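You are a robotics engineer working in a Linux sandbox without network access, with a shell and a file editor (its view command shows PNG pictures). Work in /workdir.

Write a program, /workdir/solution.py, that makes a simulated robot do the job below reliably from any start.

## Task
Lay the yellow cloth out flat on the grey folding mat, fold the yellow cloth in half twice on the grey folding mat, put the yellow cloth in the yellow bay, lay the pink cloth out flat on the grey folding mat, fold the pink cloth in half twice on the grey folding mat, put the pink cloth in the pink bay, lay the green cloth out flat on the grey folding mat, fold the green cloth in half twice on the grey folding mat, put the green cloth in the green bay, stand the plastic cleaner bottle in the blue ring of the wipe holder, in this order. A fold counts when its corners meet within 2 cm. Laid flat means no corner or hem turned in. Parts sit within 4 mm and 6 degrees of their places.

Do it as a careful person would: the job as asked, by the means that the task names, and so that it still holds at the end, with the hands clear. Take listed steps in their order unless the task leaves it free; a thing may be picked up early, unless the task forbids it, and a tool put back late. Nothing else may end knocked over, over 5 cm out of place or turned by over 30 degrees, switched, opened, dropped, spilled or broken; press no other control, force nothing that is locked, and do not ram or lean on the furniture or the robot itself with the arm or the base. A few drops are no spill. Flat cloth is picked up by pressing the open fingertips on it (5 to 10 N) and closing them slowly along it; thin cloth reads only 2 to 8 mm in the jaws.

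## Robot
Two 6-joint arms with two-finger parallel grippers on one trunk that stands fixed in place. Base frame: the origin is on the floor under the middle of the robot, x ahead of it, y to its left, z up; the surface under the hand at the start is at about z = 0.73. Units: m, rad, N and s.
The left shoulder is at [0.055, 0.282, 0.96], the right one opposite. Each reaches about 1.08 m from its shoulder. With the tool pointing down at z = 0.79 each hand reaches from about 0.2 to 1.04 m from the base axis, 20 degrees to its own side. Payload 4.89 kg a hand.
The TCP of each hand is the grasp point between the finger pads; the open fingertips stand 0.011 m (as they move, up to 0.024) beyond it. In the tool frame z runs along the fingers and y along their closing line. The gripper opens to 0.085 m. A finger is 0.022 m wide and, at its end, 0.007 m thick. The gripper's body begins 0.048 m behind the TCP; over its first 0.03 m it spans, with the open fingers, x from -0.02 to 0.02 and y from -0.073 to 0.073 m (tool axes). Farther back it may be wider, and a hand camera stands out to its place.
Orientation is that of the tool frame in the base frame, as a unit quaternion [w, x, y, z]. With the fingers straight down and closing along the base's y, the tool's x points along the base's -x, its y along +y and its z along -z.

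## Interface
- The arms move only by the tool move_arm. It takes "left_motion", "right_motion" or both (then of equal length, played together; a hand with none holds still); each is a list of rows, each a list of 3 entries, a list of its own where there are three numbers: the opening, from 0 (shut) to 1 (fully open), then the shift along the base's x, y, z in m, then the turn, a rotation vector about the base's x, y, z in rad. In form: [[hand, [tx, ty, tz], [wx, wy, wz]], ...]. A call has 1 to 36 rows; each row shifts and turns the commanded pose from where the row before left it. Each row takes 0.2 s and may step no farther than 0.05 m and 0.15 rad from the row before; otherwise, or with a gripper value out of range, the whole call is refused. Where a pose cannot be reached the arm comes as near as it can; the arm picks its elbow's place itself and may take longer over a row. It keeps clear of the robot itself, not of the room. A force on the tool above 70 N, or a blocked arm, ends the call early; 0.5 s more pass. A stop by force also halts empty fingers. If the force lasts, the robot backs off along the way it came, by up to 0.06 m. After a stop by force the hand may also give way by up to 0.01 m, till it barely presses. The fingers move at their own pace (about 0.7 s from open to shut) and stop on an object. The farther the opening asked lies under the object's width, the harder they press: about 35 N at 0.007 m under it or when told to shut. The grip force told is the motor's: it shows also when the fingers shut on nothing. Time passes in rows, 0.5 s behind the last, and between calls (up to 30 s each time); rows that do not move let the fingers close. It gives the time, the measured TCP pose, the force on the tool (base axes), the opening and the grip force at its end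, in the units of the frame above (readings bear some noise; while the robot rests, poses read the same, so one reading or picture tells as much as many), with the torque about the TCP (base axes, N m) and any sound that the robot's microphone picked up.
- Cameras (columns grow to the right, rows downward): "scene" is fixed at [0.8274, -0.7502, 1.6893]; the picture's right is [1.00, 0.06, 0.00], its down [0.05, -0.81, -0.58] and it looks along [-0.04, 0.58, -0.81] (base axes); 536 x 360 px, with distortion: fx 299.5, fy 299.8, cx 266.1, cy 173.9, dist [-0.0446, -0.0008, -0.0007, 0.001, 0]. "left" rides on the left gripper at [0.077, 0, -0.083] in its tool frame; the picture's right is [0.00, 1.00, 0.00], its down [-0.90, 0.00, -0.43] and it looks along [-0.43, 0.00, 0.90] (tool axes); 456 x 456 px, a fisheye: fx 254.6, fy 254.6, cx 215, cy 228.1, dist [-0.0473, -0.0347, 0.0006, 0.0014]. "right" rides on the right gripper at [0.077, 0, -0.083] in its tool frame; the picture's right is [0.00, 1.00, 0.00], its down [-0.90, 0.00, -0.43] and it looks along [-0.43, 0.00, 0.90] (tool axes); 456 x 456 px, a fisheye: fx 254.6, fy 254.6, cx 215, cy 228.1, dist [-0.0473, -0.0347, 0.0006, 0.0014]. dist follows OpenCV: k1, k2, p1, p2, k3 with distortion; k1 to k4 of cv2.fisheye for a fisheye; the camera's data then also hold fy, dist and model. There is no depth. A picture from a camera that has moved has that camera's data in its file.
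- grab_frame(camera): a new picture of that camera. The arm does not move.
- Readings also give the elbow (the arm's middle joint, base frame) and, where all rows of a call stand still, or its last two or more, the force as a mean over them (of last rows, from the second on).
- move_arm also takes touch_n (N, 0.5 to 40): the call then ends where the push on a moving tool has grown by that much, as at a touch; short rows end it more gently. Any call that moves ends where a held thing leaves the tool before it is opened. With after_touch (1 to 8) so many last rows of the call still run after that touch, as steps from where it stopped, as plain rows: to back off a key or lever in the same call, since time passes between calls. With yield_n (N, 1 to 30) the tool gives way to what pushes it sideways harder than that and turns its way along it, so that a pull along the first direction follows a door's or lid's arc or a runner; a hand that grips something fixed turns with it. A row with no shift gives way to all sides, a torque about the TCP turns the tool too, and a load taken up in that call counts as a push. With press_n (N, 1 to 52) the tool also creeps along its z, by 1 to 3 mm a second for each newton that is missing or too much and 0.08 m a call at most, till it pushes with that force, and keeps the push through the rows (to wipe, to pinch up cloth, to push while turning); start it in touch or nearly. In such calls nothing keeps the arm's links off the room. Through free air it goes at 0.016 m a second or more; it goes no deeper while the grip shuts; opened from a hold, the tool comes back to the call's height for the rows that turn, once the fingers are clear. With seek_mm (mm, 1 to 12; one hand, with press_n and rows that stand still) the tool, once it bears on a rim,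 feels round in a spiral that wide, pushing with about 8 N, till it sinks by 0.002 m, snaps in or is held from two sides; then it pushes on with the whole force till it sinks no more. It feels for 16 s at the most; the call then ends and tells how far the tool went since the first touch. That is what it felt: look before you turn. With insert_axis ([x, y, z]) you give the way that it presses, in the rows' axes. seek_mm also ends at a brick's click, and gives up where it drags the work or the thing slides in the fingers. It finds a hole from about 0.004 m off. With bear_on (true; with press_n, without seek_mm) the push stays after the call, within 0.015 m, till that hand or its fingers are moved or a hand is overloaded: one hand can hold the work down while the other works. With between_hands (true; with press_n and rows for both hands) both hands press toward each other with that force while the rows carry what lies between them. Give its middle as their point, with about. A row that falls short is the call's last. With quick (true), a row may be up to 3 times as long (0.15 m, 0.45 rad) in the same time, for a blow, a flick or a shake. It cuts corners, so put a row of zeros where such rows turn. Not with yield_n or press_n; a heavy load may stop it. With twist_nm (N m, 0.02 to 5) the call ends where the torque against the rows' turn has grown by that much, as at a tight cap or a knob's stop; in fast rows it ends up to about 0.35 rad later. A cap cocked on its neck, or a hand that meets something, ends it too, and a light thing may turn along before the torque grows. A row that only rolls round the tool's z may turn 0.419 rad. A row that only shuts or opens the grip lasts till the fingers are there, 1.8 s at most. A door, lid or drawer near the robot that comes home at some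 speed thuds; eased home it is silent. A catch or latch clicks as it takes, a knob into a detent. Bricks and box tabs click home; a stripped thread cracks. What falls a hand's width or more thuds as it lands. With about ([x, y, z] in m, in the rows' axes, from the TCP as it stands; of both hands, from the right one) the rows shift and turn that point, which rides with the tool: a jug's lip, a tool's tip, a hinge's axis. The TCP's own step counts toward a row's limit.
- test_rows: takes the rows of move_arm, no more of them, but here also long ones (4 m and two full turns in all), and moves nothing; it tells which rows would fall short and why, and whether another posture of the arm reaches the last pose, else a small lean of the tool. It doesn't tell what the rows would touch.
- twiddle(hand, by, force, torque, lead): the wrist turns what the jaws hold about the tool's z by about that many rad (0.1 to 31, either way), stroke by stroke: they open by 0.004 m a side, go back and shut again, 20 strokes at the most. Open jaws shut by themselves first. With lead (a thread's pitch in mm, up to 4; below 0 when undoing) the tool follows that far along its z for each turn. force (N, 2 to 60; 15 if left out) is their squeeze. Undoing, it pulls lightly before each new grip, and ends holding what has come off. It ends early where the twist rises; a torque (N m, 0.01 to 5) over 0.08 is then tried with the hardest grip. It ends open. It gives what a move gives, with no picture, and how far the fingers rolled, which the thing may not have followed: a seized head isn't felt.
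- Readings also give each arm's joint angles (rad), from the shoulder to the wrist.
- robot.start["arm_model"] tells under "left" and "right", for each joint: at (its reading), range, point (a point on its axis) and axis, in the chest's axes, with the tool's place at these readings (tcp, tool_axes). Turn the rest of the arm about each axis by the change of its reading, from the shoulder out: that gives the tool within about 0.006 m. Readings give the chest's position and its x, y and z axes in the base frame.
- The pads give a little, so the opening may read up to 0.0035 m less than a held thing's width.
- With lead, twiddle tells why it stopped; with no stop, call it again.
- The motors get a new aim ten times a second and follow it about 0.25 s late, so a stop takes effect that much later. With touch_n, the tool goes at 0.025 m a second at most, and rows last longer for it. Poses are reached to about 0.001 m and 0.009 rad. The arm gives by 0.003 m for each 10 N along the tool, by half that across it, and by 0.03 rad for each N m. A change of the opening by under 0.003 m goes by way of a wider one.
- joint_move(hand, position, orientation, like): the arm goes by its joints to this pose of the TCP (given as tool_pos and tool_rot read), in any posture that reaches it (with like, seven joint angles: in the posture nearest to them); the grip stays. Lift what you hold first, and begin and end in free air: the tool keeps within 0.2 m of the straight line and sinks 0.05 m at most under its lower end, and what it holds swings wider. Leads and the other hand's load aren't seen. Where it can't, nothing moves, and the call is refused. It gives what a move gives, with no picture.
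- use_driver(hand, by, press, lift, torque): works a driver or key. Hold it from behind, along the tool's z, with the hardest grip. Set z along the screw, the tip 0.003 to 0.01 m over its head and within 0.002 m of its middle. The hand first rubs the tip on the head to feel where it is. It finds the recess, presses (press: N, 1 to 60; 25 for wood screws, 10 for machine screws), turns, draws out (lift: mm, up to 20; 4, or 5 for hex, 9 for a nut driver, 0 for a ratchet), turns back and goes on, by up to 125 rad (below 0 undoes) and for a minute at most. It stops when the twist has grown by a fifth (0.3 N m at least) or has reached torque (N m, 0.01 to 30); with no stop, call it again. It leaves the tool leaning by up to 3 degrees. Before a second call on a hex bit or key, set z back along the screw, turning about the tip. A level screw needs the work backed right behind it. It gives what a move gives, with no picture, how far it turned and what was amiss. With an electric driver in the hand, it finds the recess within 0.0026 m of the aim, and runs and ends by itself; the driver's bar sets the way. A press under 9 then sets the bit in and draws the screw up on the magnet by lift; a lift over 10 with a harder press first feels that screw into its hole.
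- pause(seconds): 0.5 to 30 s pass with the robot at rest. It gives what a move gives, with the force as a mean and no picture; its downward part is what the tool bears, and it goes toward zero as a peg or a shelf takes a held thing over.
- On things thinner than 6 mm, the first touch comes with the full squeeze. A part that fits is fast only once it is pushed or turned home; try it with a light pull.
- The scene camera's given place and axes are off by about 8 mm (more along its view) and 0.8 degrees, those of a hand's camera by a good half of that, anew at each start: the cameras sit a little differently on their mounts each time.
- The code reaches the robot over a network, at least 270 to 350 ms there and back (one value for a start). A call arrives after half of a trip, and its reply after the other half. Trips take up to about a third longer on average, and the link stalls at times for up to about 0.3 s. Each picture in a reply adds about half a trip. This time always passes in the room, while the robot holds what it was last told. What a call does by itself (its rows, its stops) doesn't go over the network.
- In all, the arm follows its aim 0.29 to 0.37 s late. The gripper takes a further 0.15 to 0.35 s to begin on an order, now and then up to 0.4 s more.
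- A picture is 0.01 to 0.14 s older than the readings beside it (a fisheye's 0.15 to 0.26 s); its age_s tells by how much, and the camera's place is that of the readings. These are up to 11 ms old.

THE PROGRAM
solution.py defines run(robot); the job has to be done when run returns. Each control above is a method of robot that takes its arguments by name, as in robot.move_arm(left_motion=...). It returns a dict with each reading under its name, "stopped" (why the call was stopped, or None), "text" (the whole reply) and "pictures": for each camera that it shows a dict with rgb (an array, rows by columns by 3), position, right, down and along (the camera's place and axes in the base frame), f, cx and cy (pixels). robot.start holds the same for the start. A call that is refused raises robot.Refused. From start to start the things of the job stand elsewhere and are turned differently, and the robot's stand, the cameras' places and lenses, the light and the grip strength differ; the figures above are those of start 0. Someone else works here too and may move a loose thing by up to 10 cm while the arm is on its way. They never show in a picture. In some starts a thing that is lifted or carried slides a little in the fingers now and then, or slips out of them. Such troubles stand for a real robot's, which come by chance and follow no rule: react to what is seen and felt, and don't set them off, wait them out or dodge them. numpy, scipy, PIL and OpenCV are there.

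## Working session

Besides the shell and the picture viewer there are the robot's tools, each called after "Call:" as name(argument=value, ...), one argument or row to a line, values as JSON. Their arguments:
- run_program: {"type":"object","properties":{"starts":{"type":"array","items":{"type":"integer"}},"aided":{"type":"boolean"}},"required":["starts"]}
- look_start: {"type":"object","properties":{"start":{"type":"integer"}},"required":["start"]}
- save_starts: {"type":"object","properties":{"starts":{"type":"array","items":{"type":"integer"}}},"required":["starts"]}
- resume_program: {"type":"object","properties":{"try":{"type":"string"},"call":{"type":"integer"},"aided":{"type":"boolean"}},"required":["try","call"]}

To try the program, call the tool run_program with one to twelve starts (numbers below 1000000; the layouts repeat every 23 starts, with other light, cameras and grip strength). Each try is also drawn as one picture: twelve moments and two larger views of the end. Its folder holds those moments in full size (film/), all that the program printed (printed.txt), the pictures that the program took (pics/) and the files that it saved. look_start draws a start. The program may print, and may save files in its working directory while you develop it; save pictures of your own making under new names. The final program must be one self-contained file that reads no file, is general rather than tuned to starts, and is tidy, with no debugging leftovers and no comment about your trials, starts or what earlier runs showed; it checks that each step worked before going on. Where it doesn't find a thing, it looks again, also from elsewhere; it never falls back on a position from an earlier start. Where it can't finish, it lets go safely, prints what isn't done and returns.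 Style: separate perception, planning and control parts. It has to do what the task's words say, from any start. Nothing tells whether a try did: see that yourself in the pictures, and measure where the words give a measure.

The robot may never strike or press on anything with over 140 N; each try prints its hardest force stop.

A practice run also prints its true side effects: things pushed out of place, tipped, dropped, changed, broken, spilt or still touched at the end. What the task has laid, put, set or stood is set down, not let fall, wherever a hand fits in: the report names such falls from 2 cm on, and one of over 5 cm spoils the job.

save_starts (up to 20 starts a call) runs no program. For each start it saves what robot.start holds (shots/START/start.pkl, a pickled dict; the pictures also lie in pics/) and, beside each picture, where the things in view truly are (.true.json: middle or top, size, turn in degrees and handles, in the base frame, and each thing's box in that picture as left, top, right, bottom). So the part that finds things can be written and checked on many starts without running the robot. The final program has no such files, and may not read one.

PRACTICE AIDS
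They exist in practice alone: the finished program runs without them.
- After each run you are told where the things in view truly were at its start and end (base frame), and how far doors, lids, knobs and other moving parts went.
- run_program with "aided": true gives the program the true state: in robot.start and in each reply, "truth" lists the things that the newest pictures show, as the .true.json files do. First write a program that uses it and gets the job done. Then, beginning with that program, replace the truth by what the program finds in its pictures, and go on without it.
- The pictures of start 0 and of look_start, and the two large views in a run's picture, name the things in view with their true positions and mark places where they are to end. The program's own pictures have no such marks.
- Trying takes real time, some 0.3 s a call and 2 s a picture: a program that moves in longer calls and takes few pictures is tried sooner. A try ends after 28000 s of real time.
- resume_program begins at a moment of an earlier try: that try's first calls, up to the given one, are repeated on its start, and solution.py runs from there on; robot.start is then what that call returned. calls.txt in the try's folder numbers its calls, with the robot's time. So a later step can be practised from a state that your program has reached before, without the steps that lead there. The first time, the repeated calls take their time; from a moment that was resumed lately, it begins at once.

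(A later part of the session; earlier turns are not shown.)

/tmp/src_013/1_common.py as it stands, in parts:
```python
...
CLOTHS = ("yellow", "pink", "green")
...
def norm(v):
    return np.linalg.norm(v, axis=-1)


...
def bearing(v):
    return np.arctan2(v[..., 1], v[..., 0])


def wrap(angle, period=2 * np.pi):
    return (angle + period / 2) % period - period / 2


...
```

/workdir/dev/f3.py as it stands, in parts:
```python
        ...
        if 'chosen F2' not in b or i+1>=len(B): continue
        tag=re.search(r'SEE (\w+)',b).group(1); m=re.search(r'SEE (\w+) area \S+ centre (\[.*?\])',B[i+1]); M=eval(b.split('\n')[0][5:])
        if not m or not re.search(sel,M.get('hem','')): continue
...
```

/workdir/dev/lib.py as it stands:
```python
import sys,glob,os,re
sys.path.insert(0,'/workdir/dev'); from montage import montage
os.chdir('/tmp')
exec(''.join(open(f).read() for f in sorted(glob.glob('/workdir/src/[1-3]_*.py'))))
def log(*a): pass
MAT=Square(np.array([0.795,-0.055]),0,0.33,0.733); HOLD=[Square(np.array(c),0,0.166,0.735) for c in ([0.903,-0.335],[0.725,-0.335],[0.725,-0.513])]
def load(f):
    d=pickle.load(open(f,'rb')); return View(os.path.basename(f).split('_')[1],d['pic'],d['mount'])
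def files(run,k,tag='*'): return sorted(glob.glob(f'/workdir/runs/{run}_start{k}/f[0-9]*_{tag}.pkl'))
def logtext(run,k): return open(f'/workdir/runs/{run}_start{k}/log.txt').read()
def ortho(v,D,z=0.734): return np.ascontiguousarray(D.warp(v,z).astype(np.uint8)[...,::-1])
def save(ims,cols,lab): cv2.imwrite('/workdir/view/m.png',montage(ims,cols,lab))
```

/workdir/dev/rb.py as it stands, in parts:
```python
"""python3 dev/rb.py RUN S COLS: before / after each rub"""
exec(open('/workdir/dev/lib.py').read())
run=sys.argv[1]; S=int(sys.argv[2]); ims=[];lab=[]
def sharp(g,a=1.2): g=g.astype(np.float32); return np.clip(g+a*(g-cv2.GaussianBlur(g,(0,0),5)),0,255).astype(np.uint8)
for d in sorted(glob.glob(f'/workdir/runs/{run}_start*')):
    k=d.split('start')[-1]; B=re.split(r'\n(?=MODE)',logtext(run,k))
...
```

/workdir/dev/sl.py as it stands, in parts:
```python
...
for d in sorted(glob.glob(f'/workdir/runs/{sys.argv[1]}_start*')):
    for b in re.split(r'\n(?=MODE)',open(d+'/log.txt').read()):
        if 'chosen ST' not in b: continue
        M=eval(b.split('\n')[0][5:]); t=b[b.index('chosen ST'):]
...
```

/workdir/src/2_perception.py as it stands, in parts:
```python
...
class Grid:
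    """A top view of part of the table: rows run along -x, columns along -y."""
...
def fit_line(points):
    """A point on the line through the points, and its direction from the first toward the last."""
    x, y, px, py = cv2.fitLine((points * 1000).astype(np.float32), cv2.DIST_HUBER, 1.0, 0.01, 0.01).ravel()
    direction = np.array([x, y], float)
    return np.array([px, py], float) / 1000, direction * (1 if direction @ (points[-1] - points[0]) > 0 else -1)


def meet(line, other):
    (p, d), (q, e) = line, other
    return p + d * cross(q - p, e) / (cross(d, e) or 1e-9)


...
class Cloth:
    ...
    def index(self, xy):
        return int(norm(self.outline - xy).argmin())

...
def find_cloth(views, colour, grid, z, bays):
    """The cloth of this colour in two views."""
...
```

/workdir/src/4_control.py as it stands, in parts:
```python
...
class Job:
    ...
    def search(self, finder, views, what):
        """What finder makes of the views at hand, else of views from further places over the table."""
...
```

View /workdir/view/m.png

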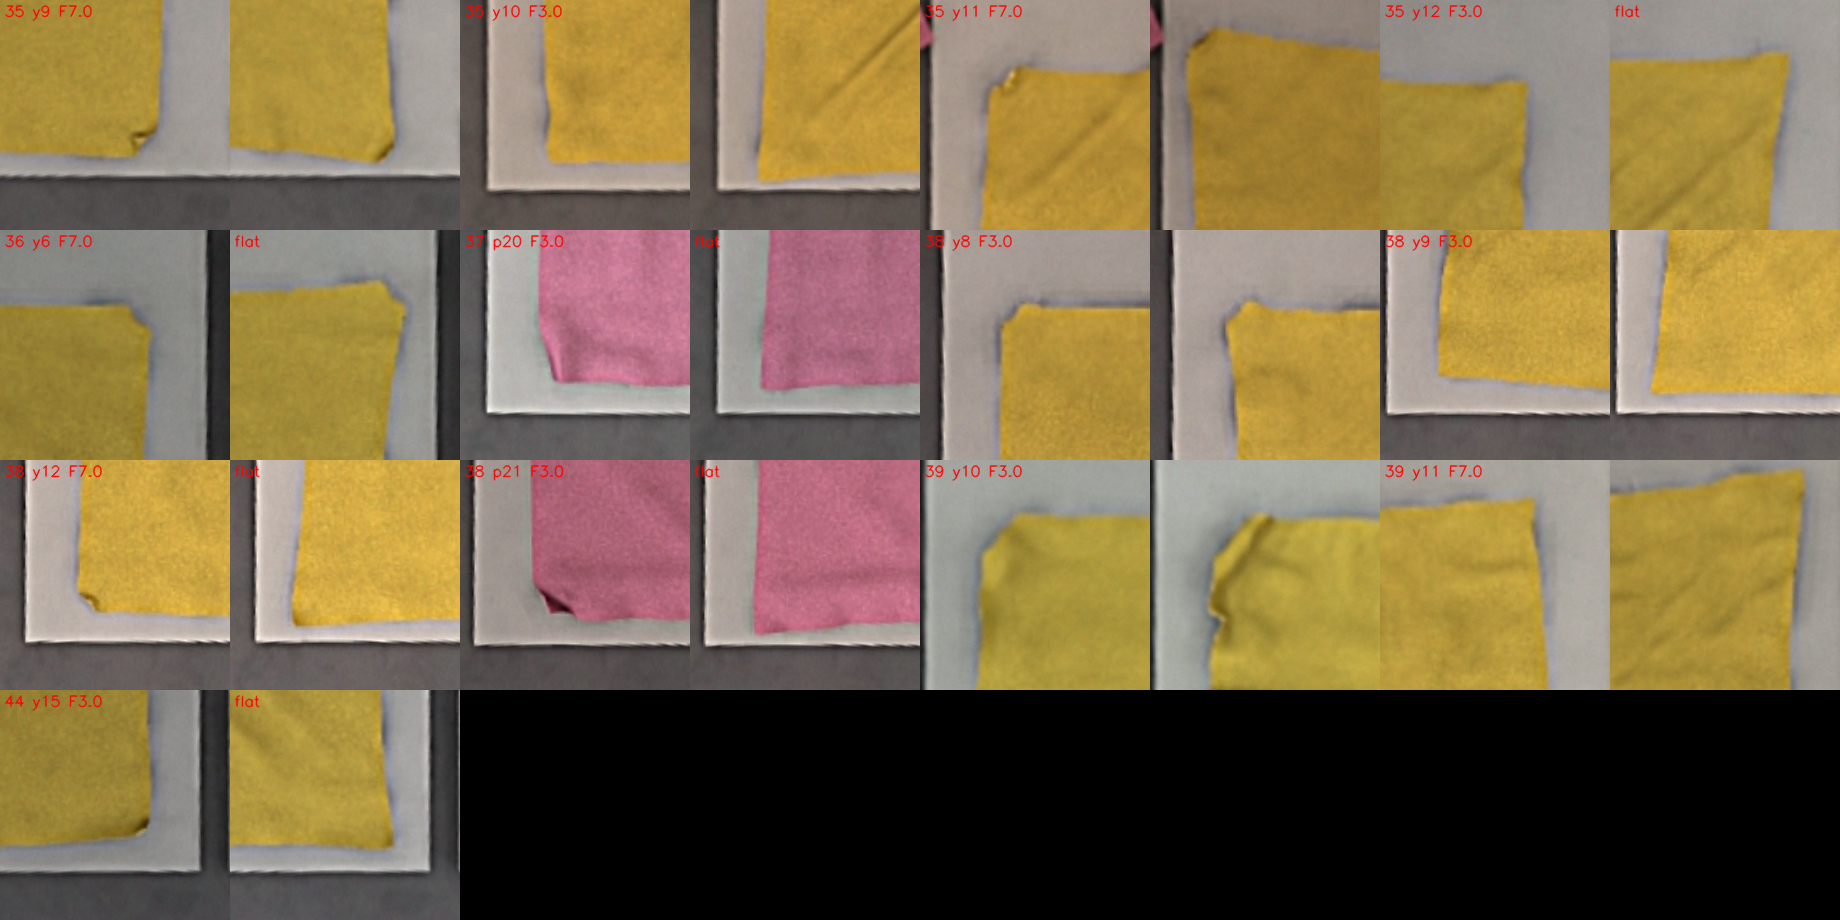

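```bash
cd /workdir && cat > dev/t_flat.py <<'EOF'
exec(open('/workdir/dev/lib.py').read())
BAYS=dict(zip(CLOTHS,HOLD)); R=[]
def blunt(cl,corner):
    i=cl.index(corner); n=len(cl.outline)
    return norm(cl.outline-meet(*[fit_line(cl.outline[(i+way*np.arange(18,45))%n]) for way in (1,-1)])).min()
for run in sys.argv[1:]:
  for d in sorted(glob.glob(f'/workdir/runs/{run}_start*')):
    k=d.split('start')[-1]; B=re.split(r'\n(?=MODE)',logtext(run,k))
    for b in B:
        if 'FOLDS 0' not in b: continue
        m=re.search(r'SEE (\w+) area \S+ centre (\[.*?\])',b)
        tag=m.group(1); V=[load(f) for f in files(run,k,tag) if 'scene' not in f][-2:]; c=np.array(eval(m.group(2)))
        cl=find_cloth(V,{x[0]:x for x in CLOTHS}[tag[0]],Grid(c,0.2,0.001),0.733,BAYS)
        for xy,g in zip(cl.quad.corners,cl.quad.gaps):
            R.append((blunt(cl,xy),g,k,tag,ortho(V[0] if xy[1]>-0.055 else V[1],Grid(xy-0.015*np.sign(xy-c),0.035,0.0005))))
        print(k,tag,'skew %.3f'%cl.quad.skew,'diag %.0f'%(1000*(norm(cl.quad.corners[0]-cl.quad.corners[2])-norm(cl.quad.corners[1]-cl.quad.corners[3]))),end=' | ') if cl.quad.skew>0.04 else 0
R.sort(key=lambda r:-r[0]); print(len(R),np.round(np.percentile([r[0] for r in R],[25,50,75,90,95])*1000,1))
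save([r[4] for r in R[:52]],13,['%s %s %.1f %.1f'%(r[2],r[3],1000*r[0],1000*r[1]) for r in R[:52]])
EOF
python3 dev/t_flat.py 013 014
```

```text
35 y13 skew 0.051 diag -14 | 36 y7 skew 0.105 diag -28 | 38 y13 skew 0.053 diag -16 | 38 p22 skew 0.063 diag 17 | 304 [1.6 2.6 3.8 5.4 7.1]
```

View /workdir/view/m.png

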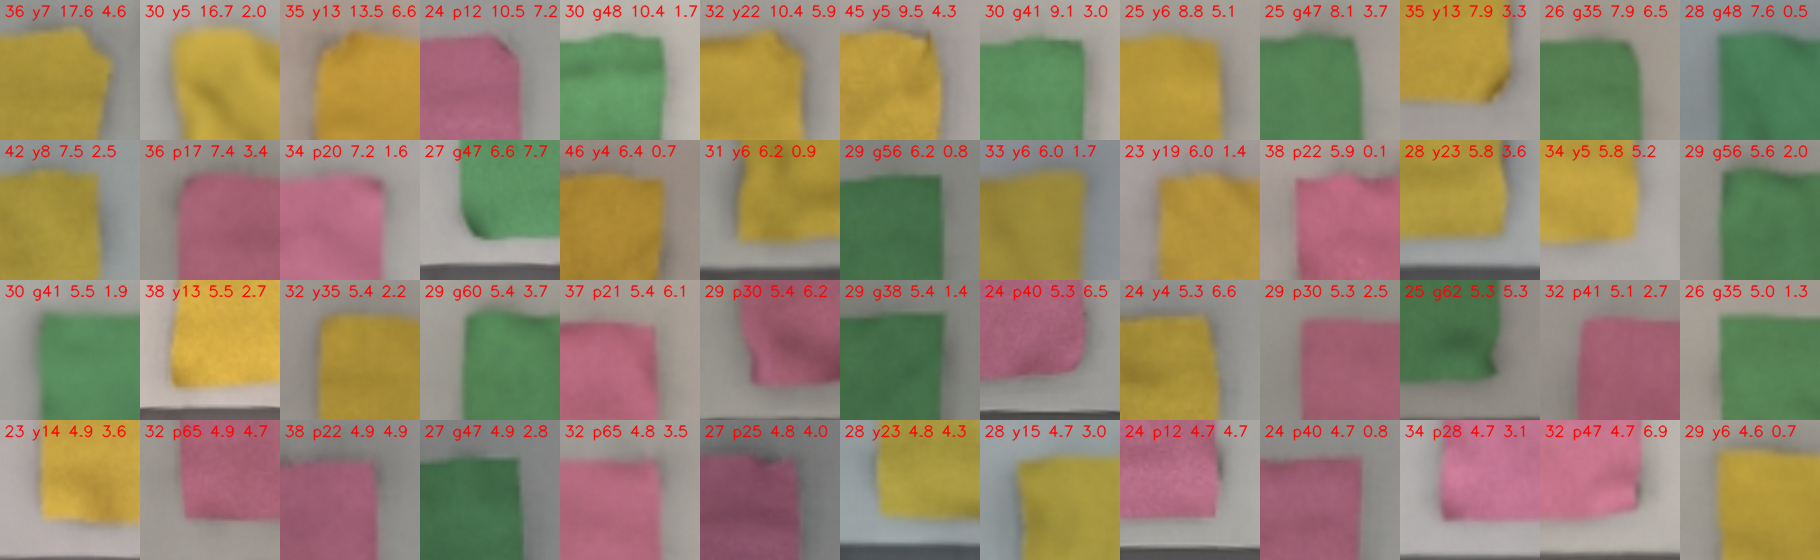

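```bash
cd /workdir && python3 - <<'EOF'
s=open('dev/t_flat.py').read()
s=s.replace("    return norm(cl.outline-meet(*[fit_line(cl.outline[(i+way*np.arange(18,45))%n]) for way in (1,-1)])).min()",
"    o=cl.outline; W=11; t=wrap(bearing(np.roll(o,-W,0)-o)-bearing(o-np.roll(o,W,0)))\n    return -np.degrees(t[(i+np.arange(-20,21))%n].max())/1000")
open('dev/t_flat.py','w').write(s)
EOF
python3 dev/t_flat.py 013 014
```

```text
35 y13 skew 0.051 diag -14 | 36 y7 skew 0.105 diag -28 | 38 y13 skew 0.053 diag -16 | 38 p22 skew 0.063 diag 17 | 304 [-78.2 -74.1 -70.4 -65.1 -60.2]
```

View /workdir/view/m.png

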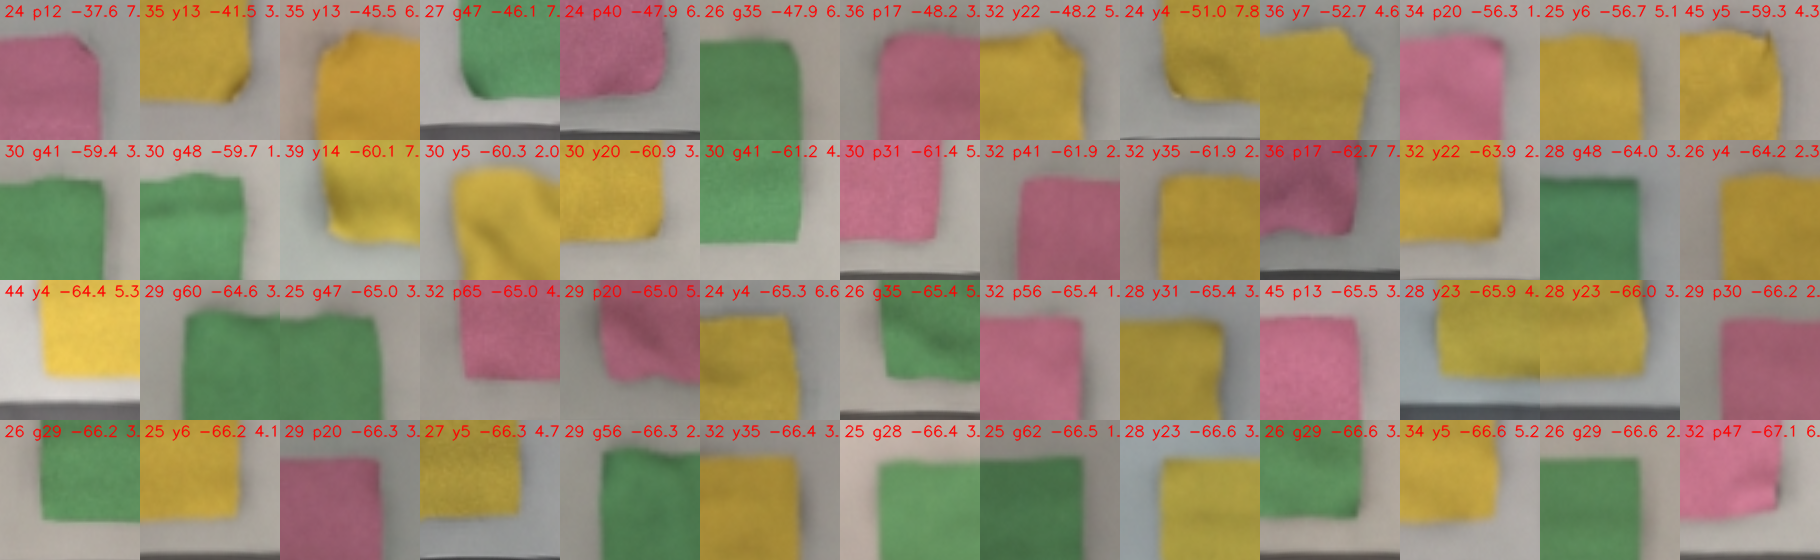

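```bash
cd /workdir; wc -l src/*.py; cat src/1_common.py
```

```text
   98 src/1_common.py
  596 src/2_perception.py
  670 src/3_planning.py
  432 src/4_control.py
 1796 total
"""Flattens three cloths, folds each twice, puts each in its bay and stands the bottle in its ring.

Three parts follow the shared helpers: perception (pictures to things on the table), planning
(things to grips and paths) and control (paths to robot calls, with a check after each step).
"""
from contextlib import suppress
from dataclasses import dataclass, field, replace
from itertools import combinations, product

import cv2
import numpy as np
from scipy.optimize import least_squares
from scipy.spatial.transform import Rotation
import time, pickle  #DBG
LOGF = []  #DBG
def log(*a):  #DBG
    if not LOGF: LOGF.append(open('log.txt', 'w'))  #DBG
    print(*[np.round(x, 4).tolist() if isinstance(x, np.ndarray) else round(float(x), 4) if isinstance(x, (float, np.floating)) else x for x in a], file=LOGF[0], flush=True)  #DBG
OPT = {}  #DBG

HANDS = ("left", "right")
SIDE = {"left": 1.0, "right": -1.0}
OTHER = {"left": "right", "right": "left"}
CLOTHS = ("yellow", "pink", "green")
UP = np.array([0.0, 0.0, 1.0])

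TABLE_Z = 0.73
TABLE_MIDDLE, TABLE_HALF = np.array([0.9, -0.12]), np.array([0.33, 0.66])     # the part that is searched
MAT_Z = TABLE_Z + 0.003
HOLDER_FLOOR_Z = TABLE_Z + 0.005
HOLDER_WALL = 0.013         # its thickness
BAY_FRAME = 0.015
BOTTLE_WIDTH = 0.05
CAP_HEIGHT = 0.122          # of the cap's middle over the bottle's foot
CLOTH_SIDE = 0.256
CLOTH_THICKNESS = 0.0012


def norm(v):
    return np.linalg.norm(v, axis=-1)


def unit(v):
    v = np.asarray(v, float)
    return v / np.maximum(norm(v), 1e-12)[..., None]


def heading(angle):
    return np.array([np.cos(angle), np.sin(angle)])


def bearing(v):
    return np.arctan2(v[..., 1], v[..., 0])


def wrap(angle, period=2 * np.pi):
    return (angle + period / 2) % period - period / 2


def perp(v):
    return np.array([-v[1], v[0]])


def turned(v, angle):
    return np.cos(angle) * v + np.sin(angle) * perp(v)


def cross(a, b):
    return a[..., 0] * b[..., 1] - a[..., 1] * b[..., 0]


def at(xy, z):
    return np.array([xy[0], xy[1], z])


def bell(x, width):
    return np.exp(-(x / width) ** 2)


@dataclass
class Square:
    """A square lying level at height z."""
    centre: np.ndarray
    yaw: float
    side: float
    z: float

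    def point(self, ahead, left=0.0):
        return self.centre + ahead * heading(self.yaw) + left * perp(heading(self.yaw))

    def normals(self):
        return np.array([heading(self.yaw + k * np.pi / 2) for k in range(4)])

    def outside(self, xy):
        """How far points lie outside the square; below zero inside it."""
        return ((np.asarray(xy) - self.centre) @ self.normals().T).max(-1) - self.side / 2
```

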